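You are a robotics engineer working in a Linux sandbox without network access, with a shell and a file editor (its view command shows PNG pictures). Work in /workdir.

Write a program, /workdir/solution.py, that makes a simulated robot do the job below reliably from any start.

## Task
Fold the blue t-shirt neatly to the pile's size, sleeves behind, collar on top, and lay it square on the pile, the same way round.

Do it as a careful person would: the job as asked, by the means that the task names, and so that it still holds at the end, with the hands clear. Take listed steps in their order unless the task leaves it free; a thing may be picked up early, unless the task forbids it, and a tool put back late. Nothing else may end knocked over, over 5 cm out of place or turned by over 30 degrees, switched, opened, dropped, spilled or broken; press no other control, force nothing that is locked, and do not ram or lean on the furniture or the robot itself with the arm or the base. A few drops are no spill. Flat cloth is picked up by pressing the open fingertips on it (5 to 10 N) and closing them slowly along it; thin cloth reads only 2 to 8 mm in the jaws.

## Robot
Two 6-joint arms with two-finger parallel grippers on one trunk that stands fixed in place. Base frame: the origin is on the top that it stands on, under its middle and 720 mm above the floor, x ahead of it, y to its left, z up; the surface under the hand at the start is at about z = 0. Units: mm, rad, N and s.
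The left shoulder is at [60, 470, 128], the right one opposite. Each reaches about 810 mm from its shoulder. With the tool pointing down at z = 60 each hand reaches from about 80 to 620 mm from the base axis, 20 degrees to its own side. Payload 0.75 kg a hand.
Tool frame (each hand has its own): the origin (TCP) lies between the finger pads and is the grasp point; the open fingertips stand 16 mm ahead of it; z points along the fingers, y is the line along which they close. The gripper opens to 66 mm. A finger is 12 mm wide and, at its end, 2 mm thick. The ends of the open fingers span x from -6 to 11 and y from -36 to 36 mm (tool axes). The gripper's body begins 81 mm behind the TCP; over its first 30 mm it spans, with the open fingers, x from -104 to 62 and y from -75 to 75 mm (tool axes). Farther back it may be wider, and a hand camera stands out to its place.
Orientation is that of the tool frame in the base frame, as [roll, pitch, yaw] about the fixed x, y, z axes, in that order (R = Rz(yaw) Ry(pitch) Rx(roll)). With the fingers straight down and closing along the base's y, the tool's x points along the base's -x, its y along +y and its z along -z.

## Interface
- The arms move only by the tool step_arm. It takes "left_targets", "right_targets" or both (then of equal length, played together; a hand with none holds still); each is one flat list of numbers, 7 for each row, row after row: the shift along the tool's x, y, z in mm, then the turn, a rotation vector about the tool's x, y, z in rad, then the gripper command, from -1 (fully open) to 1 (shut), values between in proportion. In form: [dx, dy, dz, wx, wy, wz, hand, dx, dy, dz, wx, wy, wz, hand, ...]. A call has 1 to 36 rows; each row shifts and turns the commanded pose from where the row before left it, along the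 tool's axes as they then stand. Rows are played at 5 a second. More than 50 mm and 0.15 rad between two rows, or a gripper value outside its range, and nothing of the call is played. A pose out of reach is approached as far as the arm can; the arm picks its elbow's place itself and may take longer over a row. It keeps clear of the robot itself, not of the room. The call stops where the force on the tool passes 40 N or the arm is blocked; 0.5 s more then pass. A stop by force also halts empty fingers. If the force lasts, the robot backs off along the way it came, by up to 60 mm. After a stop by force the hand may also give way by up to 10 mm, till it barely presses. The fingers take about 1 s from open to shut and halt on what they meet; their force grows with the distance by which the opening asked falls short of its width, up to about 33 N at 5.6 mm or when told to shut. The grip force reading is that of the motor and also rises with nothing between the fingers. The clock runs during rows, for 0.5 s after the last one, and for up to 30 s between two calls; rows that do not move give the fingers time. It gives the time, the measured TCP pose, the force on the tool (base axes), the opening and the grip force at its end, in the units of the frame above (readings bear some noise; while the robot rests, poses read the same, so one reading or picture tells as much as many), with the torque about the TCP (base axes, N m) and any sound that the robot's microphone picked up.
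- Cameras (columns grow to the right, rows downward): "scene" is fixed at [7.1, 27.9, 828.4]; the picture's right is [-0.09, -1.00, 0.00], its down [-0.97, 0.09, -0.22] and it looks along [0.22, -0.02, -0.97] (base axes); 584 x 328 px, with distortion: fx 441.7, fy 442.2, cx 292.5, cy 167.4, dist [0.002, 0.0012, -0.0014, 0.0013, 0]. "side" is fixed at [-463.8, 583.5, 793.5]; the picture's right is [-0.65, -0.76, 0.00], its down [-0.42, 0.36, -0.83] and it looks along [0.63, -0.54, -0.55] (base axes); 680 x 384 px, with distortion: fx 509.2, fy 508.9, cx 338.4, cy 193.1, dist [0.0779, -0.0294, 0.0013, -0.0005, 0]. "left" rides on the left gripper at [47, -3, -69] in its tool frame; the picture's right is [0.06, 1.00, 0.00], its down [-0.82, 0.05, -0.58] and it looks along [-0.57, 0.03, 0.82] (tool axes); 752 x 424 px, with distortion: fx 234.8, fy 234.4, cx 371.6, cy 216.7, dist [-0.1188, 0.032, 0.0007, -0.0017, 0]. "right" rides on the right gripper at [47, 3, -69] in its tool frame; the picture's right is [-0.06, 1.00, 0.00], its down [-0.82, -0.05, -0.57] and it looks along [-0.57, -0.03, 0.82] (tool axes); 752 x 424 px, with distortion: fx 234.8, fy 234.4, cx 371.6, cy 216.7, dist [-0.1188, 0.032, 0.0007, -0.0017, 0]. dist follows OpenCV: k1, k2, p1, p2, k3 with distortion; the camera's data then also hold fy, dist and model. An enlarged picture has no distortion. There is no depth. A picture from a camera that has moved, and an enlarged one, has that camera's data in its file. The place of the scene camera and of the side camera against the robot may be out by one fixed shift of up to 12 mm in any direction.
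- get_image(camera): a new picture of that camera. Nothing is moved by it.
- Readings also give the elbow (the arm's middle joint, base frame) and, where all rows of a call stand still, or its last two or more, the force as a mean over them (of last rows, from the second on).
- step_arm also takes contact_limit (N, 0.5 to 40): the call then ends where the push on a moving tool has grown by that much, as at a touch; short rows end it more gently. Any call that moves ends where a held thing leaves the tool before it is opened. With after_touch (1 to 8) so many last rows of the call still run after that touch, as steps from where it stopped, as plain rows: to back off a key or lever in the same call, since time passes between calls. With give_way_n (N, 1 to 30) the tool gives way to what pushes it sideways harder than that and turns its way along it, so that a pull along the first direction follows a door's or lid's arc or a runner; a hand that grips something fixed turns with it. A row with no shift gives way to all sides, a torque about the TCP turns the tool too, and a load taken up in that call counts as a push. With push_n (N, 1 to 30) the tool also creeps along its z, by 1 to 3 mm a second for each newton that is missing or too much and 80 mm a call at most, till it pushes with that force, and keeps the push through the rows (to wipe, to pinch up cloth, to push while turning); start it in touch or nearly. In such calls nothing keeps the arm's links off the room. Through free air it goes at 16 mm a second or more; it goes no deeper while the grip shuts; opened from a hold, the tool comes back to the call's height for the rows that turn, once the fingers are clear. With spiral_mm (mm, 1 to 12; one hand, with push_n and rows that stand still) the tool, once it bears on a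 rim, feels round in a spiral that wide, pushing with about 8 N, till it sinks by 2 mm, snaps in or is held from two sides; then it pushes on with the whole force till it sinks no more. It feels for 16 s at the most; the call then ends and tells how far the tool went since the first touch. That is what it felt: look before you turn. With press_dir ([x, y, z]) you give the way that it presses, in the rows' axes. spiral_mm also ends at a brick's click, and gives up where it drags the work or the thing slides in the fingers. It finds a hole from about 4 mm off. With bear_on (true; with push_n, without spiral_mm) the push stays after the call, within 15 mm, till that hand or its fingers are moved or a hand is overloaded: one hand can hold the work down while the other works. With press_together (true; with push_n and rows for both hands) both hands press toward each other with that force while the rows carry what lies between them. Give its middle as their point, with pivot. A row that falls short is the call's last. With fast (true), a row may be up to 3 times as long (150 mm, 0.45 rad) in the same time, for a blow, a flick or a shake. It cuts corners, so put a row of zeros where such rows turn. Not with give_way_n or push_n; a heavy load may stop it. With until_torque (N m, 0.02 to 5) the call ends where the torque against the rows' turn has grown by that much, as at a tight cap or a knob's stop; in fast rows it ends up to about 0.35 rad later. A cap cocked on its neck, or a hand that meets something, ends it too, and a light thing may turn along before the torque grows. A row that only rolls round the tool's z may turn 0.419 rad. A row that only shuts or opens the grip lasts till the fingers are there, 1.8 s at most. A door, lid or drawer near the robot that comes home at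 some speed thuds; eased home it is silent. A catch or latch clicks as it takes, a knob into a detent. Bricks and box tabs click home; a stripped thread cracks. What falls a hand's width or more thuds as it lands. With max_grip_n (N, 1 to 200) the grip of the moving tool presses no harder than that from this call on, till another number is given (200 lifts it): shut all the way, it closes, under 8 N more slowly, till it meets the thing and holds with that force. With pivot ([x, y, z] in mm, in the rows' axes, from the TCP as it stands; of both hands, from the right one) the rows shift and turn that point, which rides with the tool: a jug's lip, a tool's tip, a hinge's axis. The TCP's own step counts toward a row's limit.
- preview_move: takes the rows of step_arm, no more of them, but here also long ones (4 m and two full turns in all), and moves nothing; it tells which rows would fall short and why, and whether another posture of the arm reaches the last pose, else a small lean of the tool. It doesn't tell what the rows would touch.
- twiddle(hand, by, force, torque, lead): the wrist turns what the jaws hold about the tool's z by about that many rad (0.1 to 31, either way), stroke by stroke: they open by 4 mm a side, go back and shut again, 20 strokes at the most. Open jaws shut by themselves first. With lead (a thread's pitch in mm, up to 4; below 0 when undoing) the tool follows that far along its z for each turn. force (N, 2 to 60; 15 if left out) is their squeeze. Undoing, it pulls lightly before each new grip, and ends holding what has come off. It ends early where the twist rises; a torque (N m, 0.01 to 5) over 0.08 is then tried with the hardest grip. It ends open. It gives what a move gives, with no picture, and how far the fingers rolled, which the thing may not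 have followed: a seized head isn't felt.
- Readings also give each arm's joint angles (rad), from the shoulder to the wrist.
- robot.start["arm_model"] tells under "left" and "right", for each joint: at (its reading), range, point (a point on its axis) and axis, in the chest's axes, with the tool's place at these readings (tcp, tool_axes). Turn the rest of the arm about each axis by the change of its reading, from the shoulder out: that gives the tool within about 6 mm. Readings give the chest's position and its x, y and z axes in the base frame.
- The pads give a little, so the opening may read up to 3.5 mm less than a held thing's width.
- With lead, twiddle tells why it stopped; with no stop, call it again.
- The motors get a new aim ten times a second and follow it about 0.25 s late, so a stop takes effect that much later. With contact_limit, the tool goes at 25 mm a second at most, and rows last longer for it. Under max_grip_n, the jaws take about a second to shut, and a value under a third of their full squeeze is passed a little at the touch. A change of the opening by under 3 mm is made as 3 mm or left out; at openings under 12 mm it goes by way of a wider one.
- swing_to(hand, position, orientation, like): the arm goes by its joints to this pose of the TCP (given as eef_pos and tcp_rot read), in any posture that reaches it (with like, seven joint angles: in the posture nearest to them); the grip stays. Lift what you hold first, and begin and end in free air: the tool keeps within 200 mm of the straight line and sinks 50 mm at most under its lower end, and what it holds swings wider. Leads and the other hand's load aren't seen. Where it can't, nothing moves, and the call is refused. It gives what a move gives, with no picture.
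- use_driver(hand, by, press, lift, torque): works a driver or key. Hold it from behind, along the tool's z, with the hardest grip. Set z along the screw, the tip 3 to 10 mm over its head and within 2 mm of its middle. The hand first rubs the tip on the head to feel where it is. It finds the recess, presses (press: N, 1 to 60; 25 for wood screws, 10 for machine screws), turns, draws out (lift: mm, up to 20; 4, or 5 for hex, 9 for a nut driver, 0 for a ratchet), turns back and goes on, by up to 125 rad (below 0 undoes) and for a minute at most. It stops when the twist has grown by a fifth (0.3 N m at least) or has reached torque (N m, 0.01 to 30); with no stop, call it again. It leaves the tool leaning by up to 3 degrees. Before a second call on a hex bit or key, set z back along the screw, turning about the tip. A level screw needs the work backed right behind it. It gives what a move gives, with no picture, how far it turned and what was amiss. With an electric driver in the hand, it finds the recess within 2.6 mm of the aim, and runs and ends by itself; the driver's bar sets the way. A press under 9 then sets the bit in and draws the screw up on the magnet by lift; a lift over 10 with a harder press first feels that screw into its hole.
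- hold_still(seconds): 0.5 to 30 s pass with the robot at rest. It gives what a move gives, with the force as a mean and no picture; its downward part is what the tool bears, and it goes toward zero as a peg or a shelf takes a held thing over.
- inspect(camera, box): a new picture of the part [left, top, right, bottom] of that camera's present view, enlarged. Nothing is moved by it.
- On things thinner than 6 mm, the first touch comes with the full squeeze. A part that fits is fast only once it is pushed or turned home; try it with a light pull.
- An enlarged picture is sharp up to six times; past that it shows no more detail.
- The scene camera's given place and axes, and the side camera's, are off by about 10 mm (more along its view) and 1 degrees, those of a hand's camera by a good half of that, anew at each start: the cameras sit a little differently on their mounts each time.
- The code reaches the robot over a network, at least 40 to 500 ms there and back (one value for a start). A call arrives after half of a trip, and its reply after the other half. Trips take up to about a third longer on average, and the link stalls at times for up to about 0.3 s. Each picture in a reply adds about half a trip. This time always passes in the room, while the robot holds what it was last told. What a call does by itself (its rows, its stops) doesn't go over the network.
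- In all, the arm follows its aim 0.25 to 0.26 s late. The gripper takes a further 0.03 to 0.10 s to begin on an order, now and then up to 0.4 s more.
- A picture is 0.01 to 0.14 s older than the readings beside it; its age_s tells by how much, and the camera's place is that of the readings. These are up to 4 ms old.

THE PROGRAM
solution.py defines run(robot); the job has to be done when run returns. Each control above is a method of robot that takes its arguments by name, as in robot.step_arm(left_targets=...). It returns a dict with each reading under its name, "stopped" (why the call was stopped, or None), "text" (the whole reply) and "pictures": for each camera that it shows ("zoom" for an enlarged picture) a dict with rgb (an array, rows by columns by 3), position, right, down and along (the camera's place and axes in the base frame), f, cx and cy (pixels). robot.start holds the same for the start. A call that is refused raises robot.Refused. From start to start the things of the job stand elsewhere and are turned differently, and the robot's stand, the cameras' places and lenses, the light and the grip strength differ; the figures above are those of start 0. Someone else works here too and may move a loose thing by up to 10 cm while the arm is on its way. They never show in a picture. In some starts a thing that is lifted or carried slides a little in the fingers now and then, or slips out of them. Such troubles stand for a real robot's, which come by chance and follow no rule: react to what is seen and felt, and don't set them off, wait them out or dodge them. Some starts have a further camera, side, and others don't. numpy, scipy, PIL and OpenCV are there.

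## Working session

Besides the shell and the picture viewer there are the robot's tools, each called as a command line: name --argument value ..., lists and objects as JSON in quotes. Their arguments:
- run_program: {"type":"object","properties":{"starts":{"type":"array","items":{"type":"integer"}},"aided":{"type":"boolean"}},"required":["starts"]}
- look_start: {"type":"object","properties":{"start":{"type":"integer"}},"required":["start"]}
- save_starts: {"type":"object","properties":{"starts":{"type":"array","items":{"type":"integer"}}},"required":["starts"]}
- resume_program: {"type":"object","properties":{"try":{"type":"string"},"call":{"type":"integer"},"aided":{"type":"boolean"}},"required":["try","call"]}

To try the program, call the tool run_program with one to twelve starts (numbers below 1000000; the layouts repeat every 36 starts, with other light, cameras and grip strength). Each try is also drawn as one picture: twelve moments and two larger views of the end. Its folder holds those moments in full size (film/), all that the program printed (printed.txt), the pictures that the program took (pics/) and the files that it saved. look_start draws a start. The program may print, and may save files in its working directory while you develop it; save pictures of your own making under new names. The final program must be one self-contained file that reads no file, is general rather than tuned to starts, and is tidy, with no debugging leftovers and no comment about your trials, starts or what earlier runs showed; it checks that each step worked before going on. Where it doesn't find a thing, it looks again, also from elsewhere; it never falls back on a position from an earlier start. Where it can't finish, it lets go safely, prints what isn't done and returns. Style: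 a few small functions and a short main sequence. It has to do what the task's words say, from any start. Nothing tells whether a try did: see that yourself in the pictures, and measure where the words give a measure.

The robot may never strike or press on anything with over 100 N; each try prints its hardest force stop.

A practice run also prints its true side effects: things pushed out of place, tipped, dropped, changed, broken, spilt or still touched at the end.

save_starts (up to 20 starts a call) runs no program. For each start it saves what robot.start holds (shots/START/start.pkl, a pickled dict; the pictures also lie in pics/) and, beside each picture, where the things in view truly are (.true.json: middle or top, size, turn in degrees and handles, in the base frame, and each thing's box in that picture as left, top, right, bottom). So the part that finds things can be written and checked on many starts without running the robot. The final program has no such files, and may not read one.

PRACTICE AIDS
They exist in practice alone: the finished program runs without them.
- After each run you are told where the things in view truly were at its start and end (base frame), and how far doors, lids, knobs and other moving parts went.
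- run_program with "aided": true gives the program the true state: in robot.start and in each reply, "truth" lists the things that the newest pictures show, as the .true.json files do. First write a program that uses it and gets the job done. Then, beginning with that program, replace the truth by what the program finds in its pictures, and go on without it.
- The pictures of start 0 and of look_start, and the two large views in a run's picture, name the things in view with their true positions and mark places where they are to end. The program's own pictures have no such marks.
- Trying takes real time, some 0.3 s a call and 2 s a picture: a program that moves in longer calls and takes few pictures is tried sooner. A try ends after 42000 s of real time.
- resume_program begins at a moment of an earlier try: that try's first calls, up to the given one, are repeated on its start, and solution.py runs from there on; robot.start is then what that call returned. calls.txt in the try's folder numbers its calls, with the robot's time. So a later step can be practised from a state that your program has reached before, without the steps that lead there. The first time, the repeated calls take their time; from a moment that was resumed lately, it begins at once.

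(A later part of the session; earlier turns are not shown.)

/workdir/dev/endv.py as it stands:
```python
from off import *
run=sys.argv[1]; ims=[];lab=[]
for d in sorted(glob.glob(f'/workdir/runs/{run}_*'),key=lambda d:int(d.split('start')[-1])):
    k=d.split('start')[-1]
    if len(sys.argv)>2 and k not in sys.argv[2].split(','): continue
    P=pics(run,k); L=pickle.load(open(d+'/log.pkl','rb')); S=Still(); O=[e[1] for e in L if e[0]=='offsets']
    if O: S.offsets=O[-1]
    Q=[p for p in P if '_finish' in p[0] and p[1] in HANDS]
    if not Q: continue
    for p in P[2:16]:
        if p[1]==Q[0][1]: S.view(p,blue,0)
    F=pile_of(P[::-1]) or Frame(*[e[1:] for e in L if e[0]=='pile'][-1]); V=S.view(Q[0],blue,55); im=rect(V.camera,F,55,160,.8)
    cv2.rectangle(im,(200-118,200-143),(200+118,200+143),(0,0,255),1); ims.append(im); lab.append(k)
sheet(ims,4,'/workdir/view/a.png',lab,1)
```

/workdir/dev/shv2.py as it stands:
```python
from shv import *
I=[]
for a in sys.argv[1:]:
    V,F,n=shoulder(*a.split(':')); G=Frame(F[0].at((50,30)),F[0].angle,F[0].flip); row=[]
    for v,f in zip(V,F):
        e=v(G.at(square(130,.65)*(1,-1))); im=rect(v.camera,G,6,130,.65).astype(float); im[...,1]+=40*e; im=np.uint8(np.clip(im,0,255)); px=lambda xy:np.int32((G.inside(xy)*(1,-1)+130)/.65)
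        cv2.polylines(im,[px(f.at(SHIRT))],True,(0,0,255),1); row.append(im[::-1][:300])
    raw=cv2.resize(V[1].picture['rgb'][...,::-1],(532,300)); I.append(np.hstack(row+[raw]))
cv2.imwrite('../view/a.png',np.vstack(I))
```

```bash
cd /workdir; head -c 300 solution.py; grep -c "for highest" solution.py
```

```text
"""Fold the crumpled blue t-shirt and lay it on the pile.

The shirt is lifted by its cuffs and spread, taken again at the hem and at a shoulder, laid down
to and fro so that both sides and sleeves fold behind, picked up across its middle and laid doubled
on the pile. Lengths are in mm and angles in1
```

run_program --starts '[365,378,387,390,380,393,386,370,369,361,372,377]' --aided true

```text
start 365: the program ran to its end; ended at 223 s after 144 calls; force stops 0; side effects: none; picture: runs/042_start365/film.png
truly, at the start (base frame, mm): blue t-shirt middle [161.0, -160.0, 25.0], its own corners (two of the hem, then the upper outer ends) [[201.0, -168.0, 2.0], [153.0, -126.0, 39.0], [122.0, -58.0, 18.0], [229.0, -255.0, 1.0]], the middle of its top edge [34.0, -127.0, 5.0], 23% lying open; folded t-shirt middle [140.0, 219.0, 31.0], turned 62.0 degrees
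truly, at the end (base frame, mm): blue t-shirt middle [149.0, 212.0, 57.0], its own corners (two of the hem, then the upper outer ends) [[40.0, 213.0, 51.0], [107.0, 263.0, 53.0], [84.0, 257.0, 47.0], [133.0, 265.0, 64.0]], the middle of its top edge [26.0, 229.0, 43.0], 28% lying open; folded t-shirt middle [140.0, 219.0, 31.0], turned 62.0 degrees; folded t-shirt middle [132.0, 216.0, 10.0], turned 59.0 degrees

start 378: the program ran to its end; ended at 197 s after 144 calls; force stops 0; side effects: none; picture: runs/042_start378/film.png
truly, at the start (base frame, mm): blue t-shirt middle [160.0, -99.0, 25.0], its own corners (two of the hem, then the upper outer ends) [[193.0, -123.0, 2.0], [167.0, -65.0, 39.0], [168.0, 10.0, 18.0], [181.0, -214.0, 1.0]], the middle of its top edge [60.0, -15.0, 5.0], 23% lying open; folded t-shirt middle [213.0, 203.0, 31.0], turned 118.0 degrees; folded t-shirt middle [207.0, 199.0, 10.0], turned 115.0 degrees
truly, at the end (base frame, mm): blue t-shirt middle [224.0, 207.0, 56.0], its own corners (two of the hem, then the upper outer ends) [[191.0, 143.0, 53.0], [157.0, 230.0, 52.0], [179.0, 180.0, 42.0], [136.0, 205.0, 61.0]], the middle of its top edge [117.0, 136.0, 42.0], 30% lying open; folded t-shirt middle [213.0, 203.0, 31.0], turned 118.0 degrees; folded t-shirt middle [207.0, 199.0, 10.0], turned 115.0 degrees

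start 387: the program ran to its end; ended at 244 s after 143 calls; force stops 0; side effects: none; picture: runs/042_start387/film.png
truly, at the start (base frame, mm): blue t-shirt middle [226.0, -88.0, 25.0], its own corners (two of the hem, then the upper outer ends) [[255.0, -116.0, 2.0], [237.0, -55.0, 38.0], [248.0, 19.0, 18.0], [231.0, -205.0, 1.0]], the middle of its top edge [137.0, 9.0, 5.0], 23% lying open; folded t-shirt middle [260.0, 229.0, 31.0], turned 103.0 degrees; folded t-shirt middle [250.0, 216.0, 10.0], turned 100.0 degrees
truly, at the end (base frame, mm): blue t-shirt middle [270.0, 240.0, 57.0], its own corners (two of the hem, then the upper outer ends) [[197.0, 170.0, 53.0], [200.0, 282.0, 45.0], [204.0, 217.0, 44.0], [215.0, 286.0, 66.0]], the middle of its top edge [148.0, 201.0, 41.0], 29% lying open; folded t-shirt middle [260.0, 229.0, 31.0], turned 103.0 degrees; folded t-shirt middle [250.0, 216.0, 10.0], turned 100.0 degrees

start 390: the program ran to its end; ended at 255 s after 145 calls; force stops 0; side effects: none; picture: runs/042_start390/film.png
truly, at the start (base frame, mm): blue t-shirt middle [230.0, -38.0, 25.0], its own corners (two of the hem, then the upper outer ends) [[263.0, -61.0, 2.0], [236.0, -4.0, 39.0], [237.0, 72.0, 18.0], [253.0, -152.0, 1.0]], the middle of its top edge [129.0, 45.0, 5.0], 23% lying open; folded t-shirt middle [220.0, 252.0, 31.0], turned 63.0 degrees; folded t-shirt middle [211.0, 248.0, 10.0], turned 61.0 degrees
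truly, at the end (base frame, mm): blue t-shirt middle [228.0, 256.0, 58.0], its own corners (two of the hem, then the upper outer ends) [[132.0, 246.0, 45.0], [177.0, 280.0, 49.0], [149.0, 258.0, 43.0], [199.0, 322.0, 64.0]], the middle of its top edge [126.0, 317.0, 43.0], 28% lying open; folded t-shirt middle [220.0, 252.0, 31.0], turned 63.0 degrees; folded t-shirt middle [211.0, 248.0, 10.0], turned 61.0 degrees

start 380: the program ran to its end; ended at 208 s after 143 calls; force stops 0; side effects: none; picture: runs/042_start380/film.png
truly, at the start (base frame, mm): blue t-shirt middle [230.0, -15.0, 25.0], its own corners (two of the hem, then the upper outer ends) [[266.0, -33.0, 2.0], [231.0, 20.0, 39.0], [221.0, 94.0, 18.0], [269.0, -125.0, 1.0]], the middle of its top edge [117.0, 52.0, 5.0], 23% lying open; folded t-shirt middle [230.0, 285.0, 31.0], turned 103.0 degrees; folded t-shirt middle [220.0, 273.0, 10.0], turned 101.0 degrees
truly, at the end (base frame, mm): blue t-shirt middle [242.0, 291.0, 56.0], its own corners (two of the hem, then the upper outer ends) [[194.0, 251.0, 54.0], [183.0, 310.0, 47.0], [207.0, 289.0, 43.0], [158.0, 291.0, 47.0]], the middle of its top edge [117.0, 270.0, 43.0], 30% lying open; folded t-shirt middle [230.0, 285.0, 31.0], turned 103.0 degrees; folded t-shirt middle [220.0, 273.0, 10.0], turned 101.0 degrees

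start 393: the program ran to its end; ended at 230 s after 144 calls; force stops 0; side effects: none; picture: runs/042_start393/film.png
truly, at the start (base frame, mm): blue t-shirt middle [159.0, -124.0, 25.0], its own corners (two of the hem, then the upper outer ends) [[199.0, -128.0, 2.0], [148.0, -91.0, 38.0], [113.0, -26.0, 16.0], [234.0, -213.0, 1.0]], the middle of its top edge [30.0, -100.0, 5.0], 22% lying open
truly, at the end (base frame, mm): blue t-shirt middle [93.0, 209.0, 57.0], its own corners (two of the hem, then the upper outer ends) [[20.0, 213.0, 54.0], [60.0, 264.0, 61.0], [55.0, 244.0, 45.0], [36.0, 256.0, 46.0]], the middle of its top edge [-8.0, 276.0, 43.0], 30% lying open; folded t-shirt middle [81.0, 218.0, 31.0], turned 62.0 degrees; folded t-shirt middle [72.0, 215.0, 10.0], turned 59.0 degrees

start 386: the program ran to its end; ended at 227 s after 143 calls; force stops 0; side effects: none; picture: runs/042_start386/film.png
truly, at the start (base frame, mm): blue t-shirt middle [175.0, -92.0, 25.0], its own corners (two of the hem, then the upper outer ends) [[206.0, -119.0, 2.0], [185.0, -59.0, 39.0], [193.0, 16.0, 18.0], [186.0, -209.0, 1.0]], the middle of its top edge [82.0, 0.0, 5.0], 22% lying open; folded t-shirt middle [235.0, 181.0, 31.0], turned 83.0 degrees; folded t-shirt middle [225.0, 184.0, 10.0], turned 81.0 degrees
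truly, at the end (base frame, mm): blue t-shirt middle [248.0, 180.0, 56.0], its own corners (two of the hem, then the upper outer ends) [[180.0, 141.0, 46.0], [198.0, 218.0, 49.0], [199.0, 195.0, 43.0], [185.0, 227.0, 54.0]], the middle of its top edge [128.0, 202.0, 43.0], 29% lying open; folded t-shirt middle [235.0, 181.0, 31.0], turned 83.0 degrees; folded t-shirt middle [225.0, 184.0, 10.0], turned 81.0 degrees

start 370: the program ran to its end; ended at 214 s after 143 calls; force stops 0; side effects: none; picture: runs/042_start370/film.png
truly, at the start (base frame, mm): blue t-shirt middle [193.0, -71.0, 25.0], its own corners (two of the hem, then the upper outer ends) [[223.0, -99.0, 2.0], [204.0, -38.0, 39.0], [212.0, 36.0, 18.0], [203.0, -188.0, 1.0]], the middle of its top edge [102.0, 23.0, 5.0], 23% lying open; folded t-shirt middle [231.0, 267.0, 31.0], turned 85.0 degrees; folded t-shirt middle [221.0, 268.0, 10.0], turned 82.0 degrees
truly, at the end (base frame, mm): blue t-shirt middle [242.0, 270.0, 58.0], its own corners (two of the hem, then the upper outer ends) [[168.0, 242.0, 46.0], [196.0, 304.0, 44.0], [174.0, 275.0, 48.0], [174.0, 315.0, 65.0]], the middle of its top edge [123.0, 277.0, 43.0], 28% lying open; folded t-shirt middle [231.0, 267.0, 31.0], turned 85.0 degrees; folded t-shirt middle [221.0, 268.0, 10.0], turned 82.0 degrees

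start 369: the program ran to its end; ended at 250 s after 143 calls; force stops 0; side effects: none; picture: runs/042_start369/film.png
truly, at the start (base frame, mm): blue t-shirt middle [189.0, -71.0, 25.0], its own corners (two of the hem, then the upper outer ends) [[225.0, -91.0, 2.0], [192.0, -36.0, 39.0], [183.0, 38.0, 18.0], [225.0, -182.0, 1.0]], the middle of its top edge [79.0, -1.0, 5.0], 23% lying open; folded t-shirt middle [170.0, 185.0, 31.0], turned 89.0 degrees; folded t-shirt middle [160.0, 183.0, 10.0], turned 87.0 degrees
truly, at the end (base frame, mm): blue t-shirt middle [184.0, 192.0, 58.0], its own corners (two of the hem, then the upper outer ends) [[121.0, 120.0, 58.0], [132.0, 223.0, 49.0], [133.0, 182.0, 51.0], [112.0, 175.0, 66.0]], the middle of its top edge [62.0, 232.0, 43.0], 29% lying open; folded t-shirt middle [170.0, 185.0, 31.0], turned 89.0 degrees; folded t-shirt middle [160.0, 183.0, 10.0], turned 87.0 degrees

start 361: the program ran to its end; ended at 227 s after 146 calls; force stops 0; side effects: none; picture: runs/042_start361/film.png
truly, at the start (base frame, mm): blue t-shirt middle [262.0, 71.0, 25.0], its own corners (two of the hem, then the upper outer ends) [[223.0, 80.0, 2.0], [270.0, 37.0, 39.0], [299.0, -32.0, 18.0], [197.0, 168.0, 1.0]], the middle of its top edge [388.0, 35.0, 5.0], 22% lying open; folded t-shirt middle [222.0, -250.0, 31.0], turned -65.0 degrees; folded t-shirt middle [229.0, -244.0, 10.0], turned -68.0 degrees
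truly, at the end (base frame, mm): blue t-shirt middle [208.0, -249.0, 59.0], its own corners (two of the hem, then the upper outer ends) [[276.0, -176.0, 49.0], [276.0, -257.0, 62.0], [257.0, -208.0, 66.0], [261.0, -254.0, 43.0]], the middle of its top edge [313.0, -198.0, 43.0], 28% lying open; folded t-shirt middle [222.0, -250.0, 31.0], turned -65.0 degrees; folded t-shirt middle [229.0, -244.0, 10.0], turned -68.0 degrees

start 372: the program ran to its end; ended at 220 s after 143 calls; force stops 0; side effects: none; picture: runs/042_start372/film.png
truly, at the start (base frame, mm): blue t-shirt middle [253.0, 76.0, 25.0], its own corners (two of the hem, then the upper outer ends) [[213.0, 73.0, 2.0], [270.0, 45.0, 39.0], [318.0, -13.0, 18.0], [164.0, 151.0, 1.0]], the middle of its top edge [385.0, 76.0, 5.0], 23% lying open; folded t-shirt middle [144.0, -208.0, 31.0], turned -112.0 degrees; folded t-shirt middle [153.0, -204.0, 10.0], turned -115.0 degrees
truly, at the end (base frame, mm): blue t-shirt middle [133.0, -202.0, 59.0], its own corners (two of the hem, then the upper outer ends) [[203.0, -187.0, 46.0], [174.0, -258.0, 51.0], [194.0, -228.0, 66.0], [194.0, -209.0, 43.0]], the middle of its top edge [247.0, -254.0, 43.0], 30% lying open; folded t-shirt middle [144.0, -208.0, 31.0], turned -112.0 degrees; folded t-shirt middle [153.0, -204.0, 10.0], turned -115.0 degrees

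start 377: the program ran to its end; ended at 253 s after 143 calls; force stops 0; side effects: none; picture: runs/042_start377/film.png
truly, at the start (base frame, mm): blue t-shirt middle [286.0, 87.0, 25.0], its own corners (two of the hem, then the upper outer ends) [[247.0, 96.0, 2.0], [293.0, 53.0, 39.0], [322.0, -16.0, 18.0], [221.0, 185.0, 1.0]], the middle of its top edge [412.0, 49.0, 5.0], 23% lying open; folded t-shirt middle [220.0, -252.0, 31.0], turned -56.0 degrees; folded t-shirt middle [225.0, -247.0, 10.0], turned -59.0 degrees
truly, at the end (base frame, mm): blue t-shirt middle [211.0, -263.0, 59.0], its own corners (two of the hem, then the upper outer ends) [[253.0, -217.0, 58.0], [279.0, -254.0, 57.0], [247.0, -201.0, 68.0], [249.0, -216.0, 46.0]], the middle of its top edge [315.0, -197.0, 43.0], 28% lying open; folded t-shirt middle [219.0, -254.0, 31.0], turned -56.0 degrees; folded t-shirt middle [225.0, -247.0, 10.0], turned -59.0 degrees
```

```bash
cd /workdir/dev; grep "Not done\|CRASH" ../runs/042_*/log.txt; python3 pk.py 042; python3 all.py 034 035 036 039 040 041 042 | grep " 042 \|run"; python3 tb.py 042; python3 endv.py 042
```

```text
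042 361 A strip [184, 179, 189] widths [165 171 179 178 176 170] extent [93 86] 179 ends [120  90] 210
042 365 B strip [174, 161, 166] widths [164 178 187 198 206 200] extent [108  98] 206 ends [111 112] 223
042 369 B strip [177, 196, 199] widths [185 185 193 196 183 178] extent [ 93 103] 196 ends [110 116] 226
042 370 B strip [167, 158, 172] widths [165 171 179 188 190 184] extent [ 90 100] 190 ends [113 105] 218
042 372 A strip [180, 180, 184] widths [180 183 187 192 192 189] extent [95 97] 192 ends [120 107] 227
042 377 A strip [182, 179, 178] widths [171 178 181 180 178 176] extent [86 96] 182 ends [114 107] 221
042 378 B strip [135, 167, 188] widths [175 181 183 186 184 181] extent [104  98] 202 ends [116 114] 230
042 380 B strip [174, 167, 174] widths [169 176 187 194 193 190] extent [100  96] 196 ends [132  98] 230
042 386 B strip [170, 173, 189] widths [179 183 192 189 189 187] extent [98 96] 194 ends [117 102] 219
042 387 B strip [153, 170, 173] widths [174 183 191 195 200 188] extent [ 89 112] 201 ends [114 112] 226
042 390 B strip [171, 174, 182] widths [161 164 173 184 188 189] extent [ 83 106] 189 ends [104 114] 218
042 393 B strip [183, 167, 182] widths [168 177 187 196 200 199] extent [108  92] 200 ends [115 107] 222
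run  k  L  err(r,l) | st2 farcuff farhem | end farcuff heldcuff neck farhem heldhem | strip c m h | packet maxw ext
A 042 372 L12   -2   -5 |   60  -22 |   60  -51    7  -19   46 | 180 180 184 | 192 192
A 042 361 L 1    2   -7 |   58  -32 |   61  -51    8  -32   61 | 184 179 189 | 179 179
A 042 377 L17    2   -8 |   61  -28 |   65  -45   17  -26   42 | 182 179 178 | 181 182
B 042 365 L 5  -20  -20 |   10  -22 |   13  -60   26  -19   21 | 174 161 166 | 206 206
B 042 387 L27  -20  -13 |   30  -24 |   34  -83  -12  -12   31 | 153 170 173 | 200 201
B 042 370 L10  -18   -2 |   50  -39 |   53  -67  -10  -16   34 | 167 158 172 | 190 190
B 042 378 L18  -18    8 |   59  -40 |   68  -65  -10  -35   58 | 135 167 188 | 186 202
B 042 390 L30   -5   20 |   63   -3 |   70  -48    2   10   61 | 171 174 182 | 189 189
B 042 380 L20   -3  -20 |   55  -96 |   64  -61    3  -84   -5 | 174 167 174 | 194 196
B 042 393 L33   10   -7 |   70  -46 |   78  -43   20  -40   24 | 183 167 182 | 200 200
B 042 386 L26   11    3 |   69  -54 |   81  -38   16  -38   48 | 170 173 189 | 192 194
B 042 369 L 9   20   19 |   87  -41 |   94    4   -8  -34  130 | 177 196 199 | 196 196
  run     k     A     n    wF    wN   w2F   w2N    uF    uN    zF    zN  span stret   top   mid  hemF  hemN cuffF cuffN  neck foldF foldN    w0    ws  open   dhF   dhN dneck  ztop
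   42   361     1     1   6.3   7.2   6.3   6.6   -44    47    12    12    88     8   184   179   -29    63   -56    56     1    88    82   165   178    28    15   -34   -10    86
   42   365     0     1   5.7   5.5   5.3   5.3   -42    41    14     9    80     7   174   161   -47    -8   -41    33   -53    85    77   164   198    28     5    31     8    87
   42   370     0     1   6.0   5.5   5.6   5.3   -42    42    13    11    80     9   167   158   -35    15   -65    54    -6    75    88   165   188    28    -5    19     7    83
   42   377     1     1   6.7   6.2   5.5   6.0   -44    44     9    13    84     7   182   179   -17    52   -52    59     7    83    88   171   180    28    -5   -18    -1    82
   42   390     0     2   6.2   5.9   5.2   5.8   -42    44    10    15    82     7   171   174   -48     2   -68    51    -2    71    80   161   184    28    -3     3    17    83
   42   369     0     1   6.1   6.7   5.8   6.1   -45    43    14    13    86     9   177   196  -107    57   -68    23    35    86   103   185   196    28   -41   -20    10    86
   42   386     0     1   6.3   6.1   5.7   5.9   -43    41    13    12    81    10   170   173   -49    36   -70    49    -2    83    91   179   189    28    -3    -4    10    79
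   42   387     0     1   5.6   6.0   5.1   5.6   -42    41    14    10    80     9   153   170   -42     1   -56    61   -13    90    78   174   195    28     1    64    11    84
   42   372     1     1   5.9   6.5   5.3   6.5   -45    46    12    11    88     6   180   180   -13    53   -55    56     1    80    92   180   192    30    29   -18     3    83
   42   378     0     1   5.2   6.8   5.0   6.3   -42    44    15    10    83     6   135   167   -58    35   -79    54    -4    78    94   175   186    30   -15    15   -10    80
   42   380     0     1   5.9   6.8   5.3   6.4   -42    41    12     7    80    11   174   167   -16    63   -67    60    -1    82    88   169   194    30     9   -28    12    79
   42   393     0     1   5.7   6.8   4.9   6.1   -41    40    11     8    78     7   183   167   -38    27   -72    50    -9    88    81   168   196    30    -5     4    18    80
```

View /workdir/view/a.png

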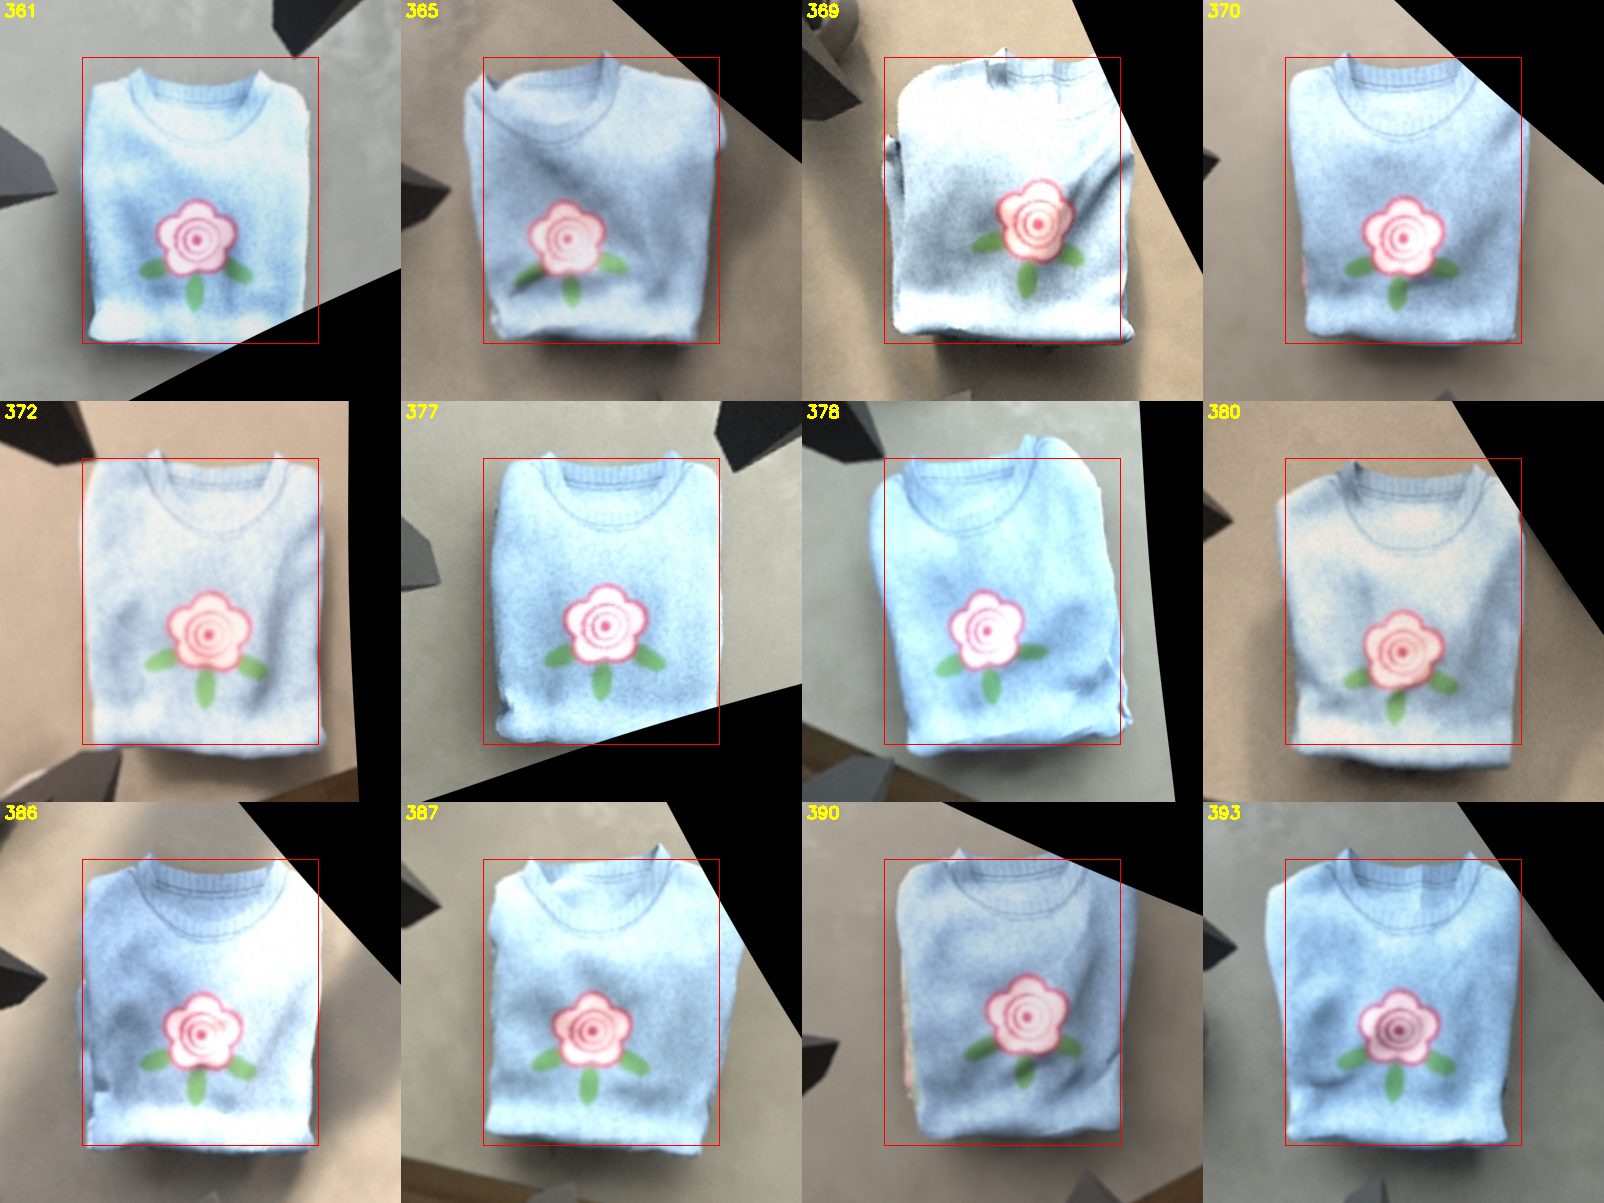

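```bash
cd /workdir/dev; for d in ../runs/042_*; do echo -n "${d#../runs/} "; sed -n '/TRUTH collar/,/STRIP at/p' $d/log.txt | grep FIT | sed 's/  */ /g; s/FIT//; s/moved//' | tr '\n' '|'; echo; done; python3 sh.py 042 | cut -c1-150; python3 shv2.py 042:365 042:369 042:387 042:378
```

```text
042_start361   0.96  [-6. 4.] turn 0|  0.97  [0. 0.] turn 0|  0.88  [-2. -2.] turn 0|
042_start365   0.88  [-35.9 -3.8] turn 3|  0.88  [-4.1 -1.8] turn -3|  0.85  [-0. -0.] turn 0|
042_start369   0.85  [7.4 6.8] turn 6|  0.85  [2. 0.] turn 0|  0.80  [ 2. -0.] turn 0|
042_start370   0.95  [-16.1 19.7] turn -6|  0.95  [2. 0.] turn 0|  0.88  [-4. -2.] turn 0|
042_start372   0.95  [ 8.4 -7.6] turn -3|  0.96  [-2. -0.] turn 0|  0.88  [-2. -0.] turn 0|
042_start377   0.96  [0.1 2. ] turn 3|  0.95  [-2. 0.] turn 0|  0.85  [-2. 0.] turn 0|
042_start378   0.94  [4. 2.] turn 0|  0.96  [ 0. -0.] turn 0|  0.87  [-4. -2.] turn 0|
042_start380   0.95  [-9.4 7. ] turn -6|  0.96  [0. 0.] turn 0|  0.92  [0. 0.] turn 0|
042_start386   0.91  [-10. -2.] turn 0|  0.92  [-4.1 -1.8] turn -3|  0.88  [ 0. -2.] turn 0|
042_start387   0.93  [-10. 0.] turn 0|  0.94  [ 0. -0.] turn 0|  0.86  [-2. -2.] turn 0|
042_start390   0.94  [ 4.9 -17.8] turn 3|  0.94  [-2. 0.] turn 0|  0.90  [-4. -0.] turn 0|
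042_start393   0.95  [-4.4 -7.8] turn -3|  0.97  [-4. 0.2] turn -3|  0.89  [-2. 0.] turn 0|
042 361 L 1 B neck in fit   2  15 tip  91  41 dist  92 score 88 w 36 | err   2 width 184 neck in plan   8 in strip   1 | at 298 -1 77
042 365 L 5 A neck in fit  43   3 tip  94  42 dist  63 score 85 w 46 | err -20 width 174 neck in plan  26 in strip -53 | at 245 -211 109
042 369 L 9 A neck in fit -13  -7 tip  94  41 dist 117 score 79 w 32 | err  20 width 177 neck in plan  -8 in strip  35 | at 292 -187 115
042 370 L10 A neck in fit  19   4 tip  92  42 dist  82 score 88 w 35 | err -18 width 167 neck in plan -10 in strip  -6 | at 255 -176 103
042 372 L12 B neck in fit   0  13 tip  93  41 dist  98 score 87 w 34 | err  -2 width 180 neck in plan   7 in strip   1 | at 282 -11 74
042 377 L17 B neck in fit   4   6 tip  91  43 dist  94 score 84 w 39 | err   2 width 182 neck in plan  17 in strip   7 | at 295 2 80
042 378 L18 A neck in fit  16   4 tip  95  40 dist  86 score 87 w 33 | err -18 width 135 neck in plan -10 in strip  -4 | at 281 -192 109
042 380 L20 A neck in fit   1   6 tip  92  41 dist  96 score 91 w 32 | err  -3 width 174 neck in plan   3 in strip  -1 | at 267 -183 103
042 386 L26 A neck in fit   4  10 tip  93  43 dist  94 score 87 w 31 | err  11 width 170 neck in plan  16 in strip  -2 | at 268 -200 106
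042 387 L27 A neck in fit  14   1 tip  93  43 dist  89 score 86 w 37 | err -20 width 153 neck in plan -12 in strip -13 | at 270 -198 109
042 390 L30 A neck in fit   2   7 tip  94  41 dist  98 score 90 w 37 | err  -5 width 171 neck in plan   2 in strip  -2 | at 287 -213 112
042 393 L33 A neck in fit   9   4 tip  92  42 dist  91 score 89 w 34 | err  10 width 183 neck in plan  20 in strip  -9 | at 271 -197 103
B [  0.    2.1  11.8  91.9  42.1  95.   86.8  36.3   0.7 182.   10.7   3.  292.   -3.2  77.3] 
 sd [0.  2.  3.7 1.2 0.9 2.5 1.5 2.1 1.9 1.6 4.5 2.8 6.7 5.8 2.3]
A [   1.    11.1    4.    93.7   41.9   91.2   87.4   35.2   -4.8  167.1    3.    -6.1  271.2 -195.8  108.2] 
 sd [ 0.  14.8  4.7  0.9  0.9 13.5  3.3  4.3 14.5 13.7 13.6 21.1 14.  11.4  3.8]
```

View /workdir/view/a.png

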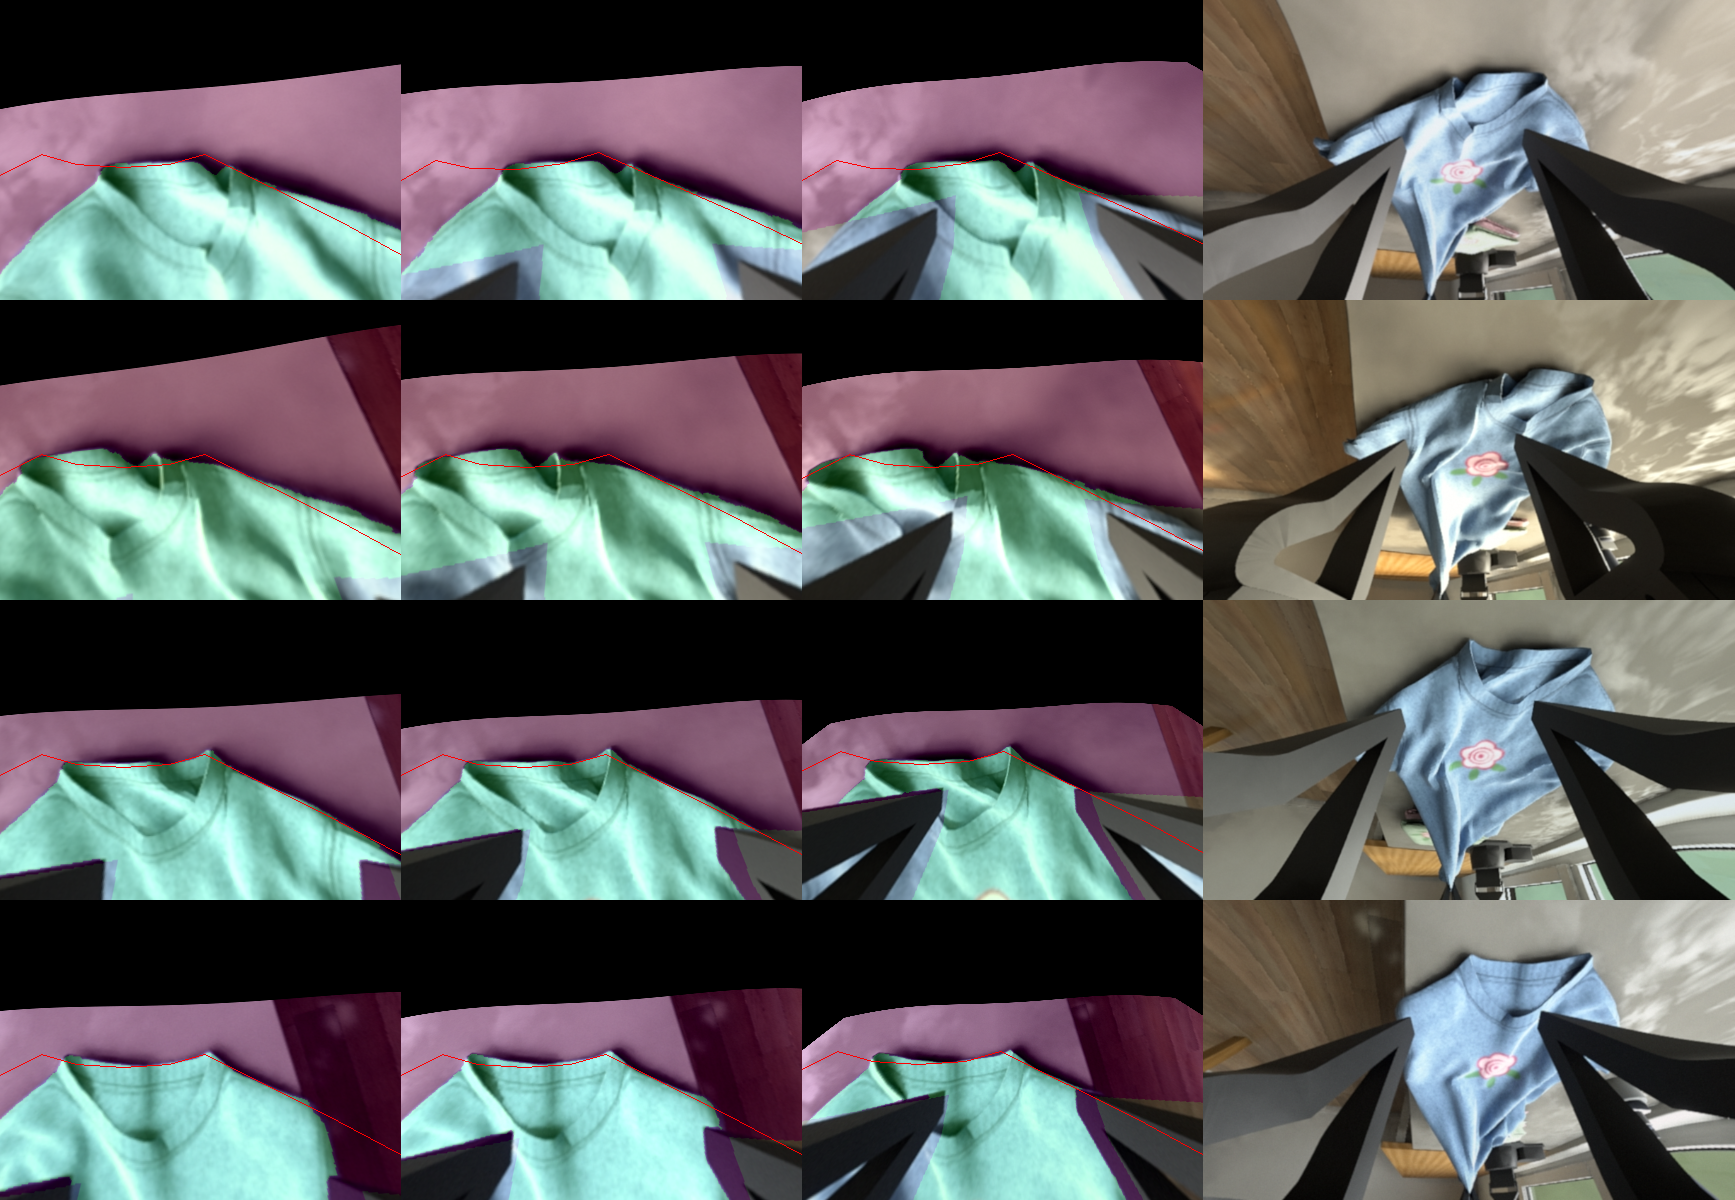

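```bash
cd /workdir; wc dev/core.py
```

```text
  858  5904 44674 dev/core.py
```

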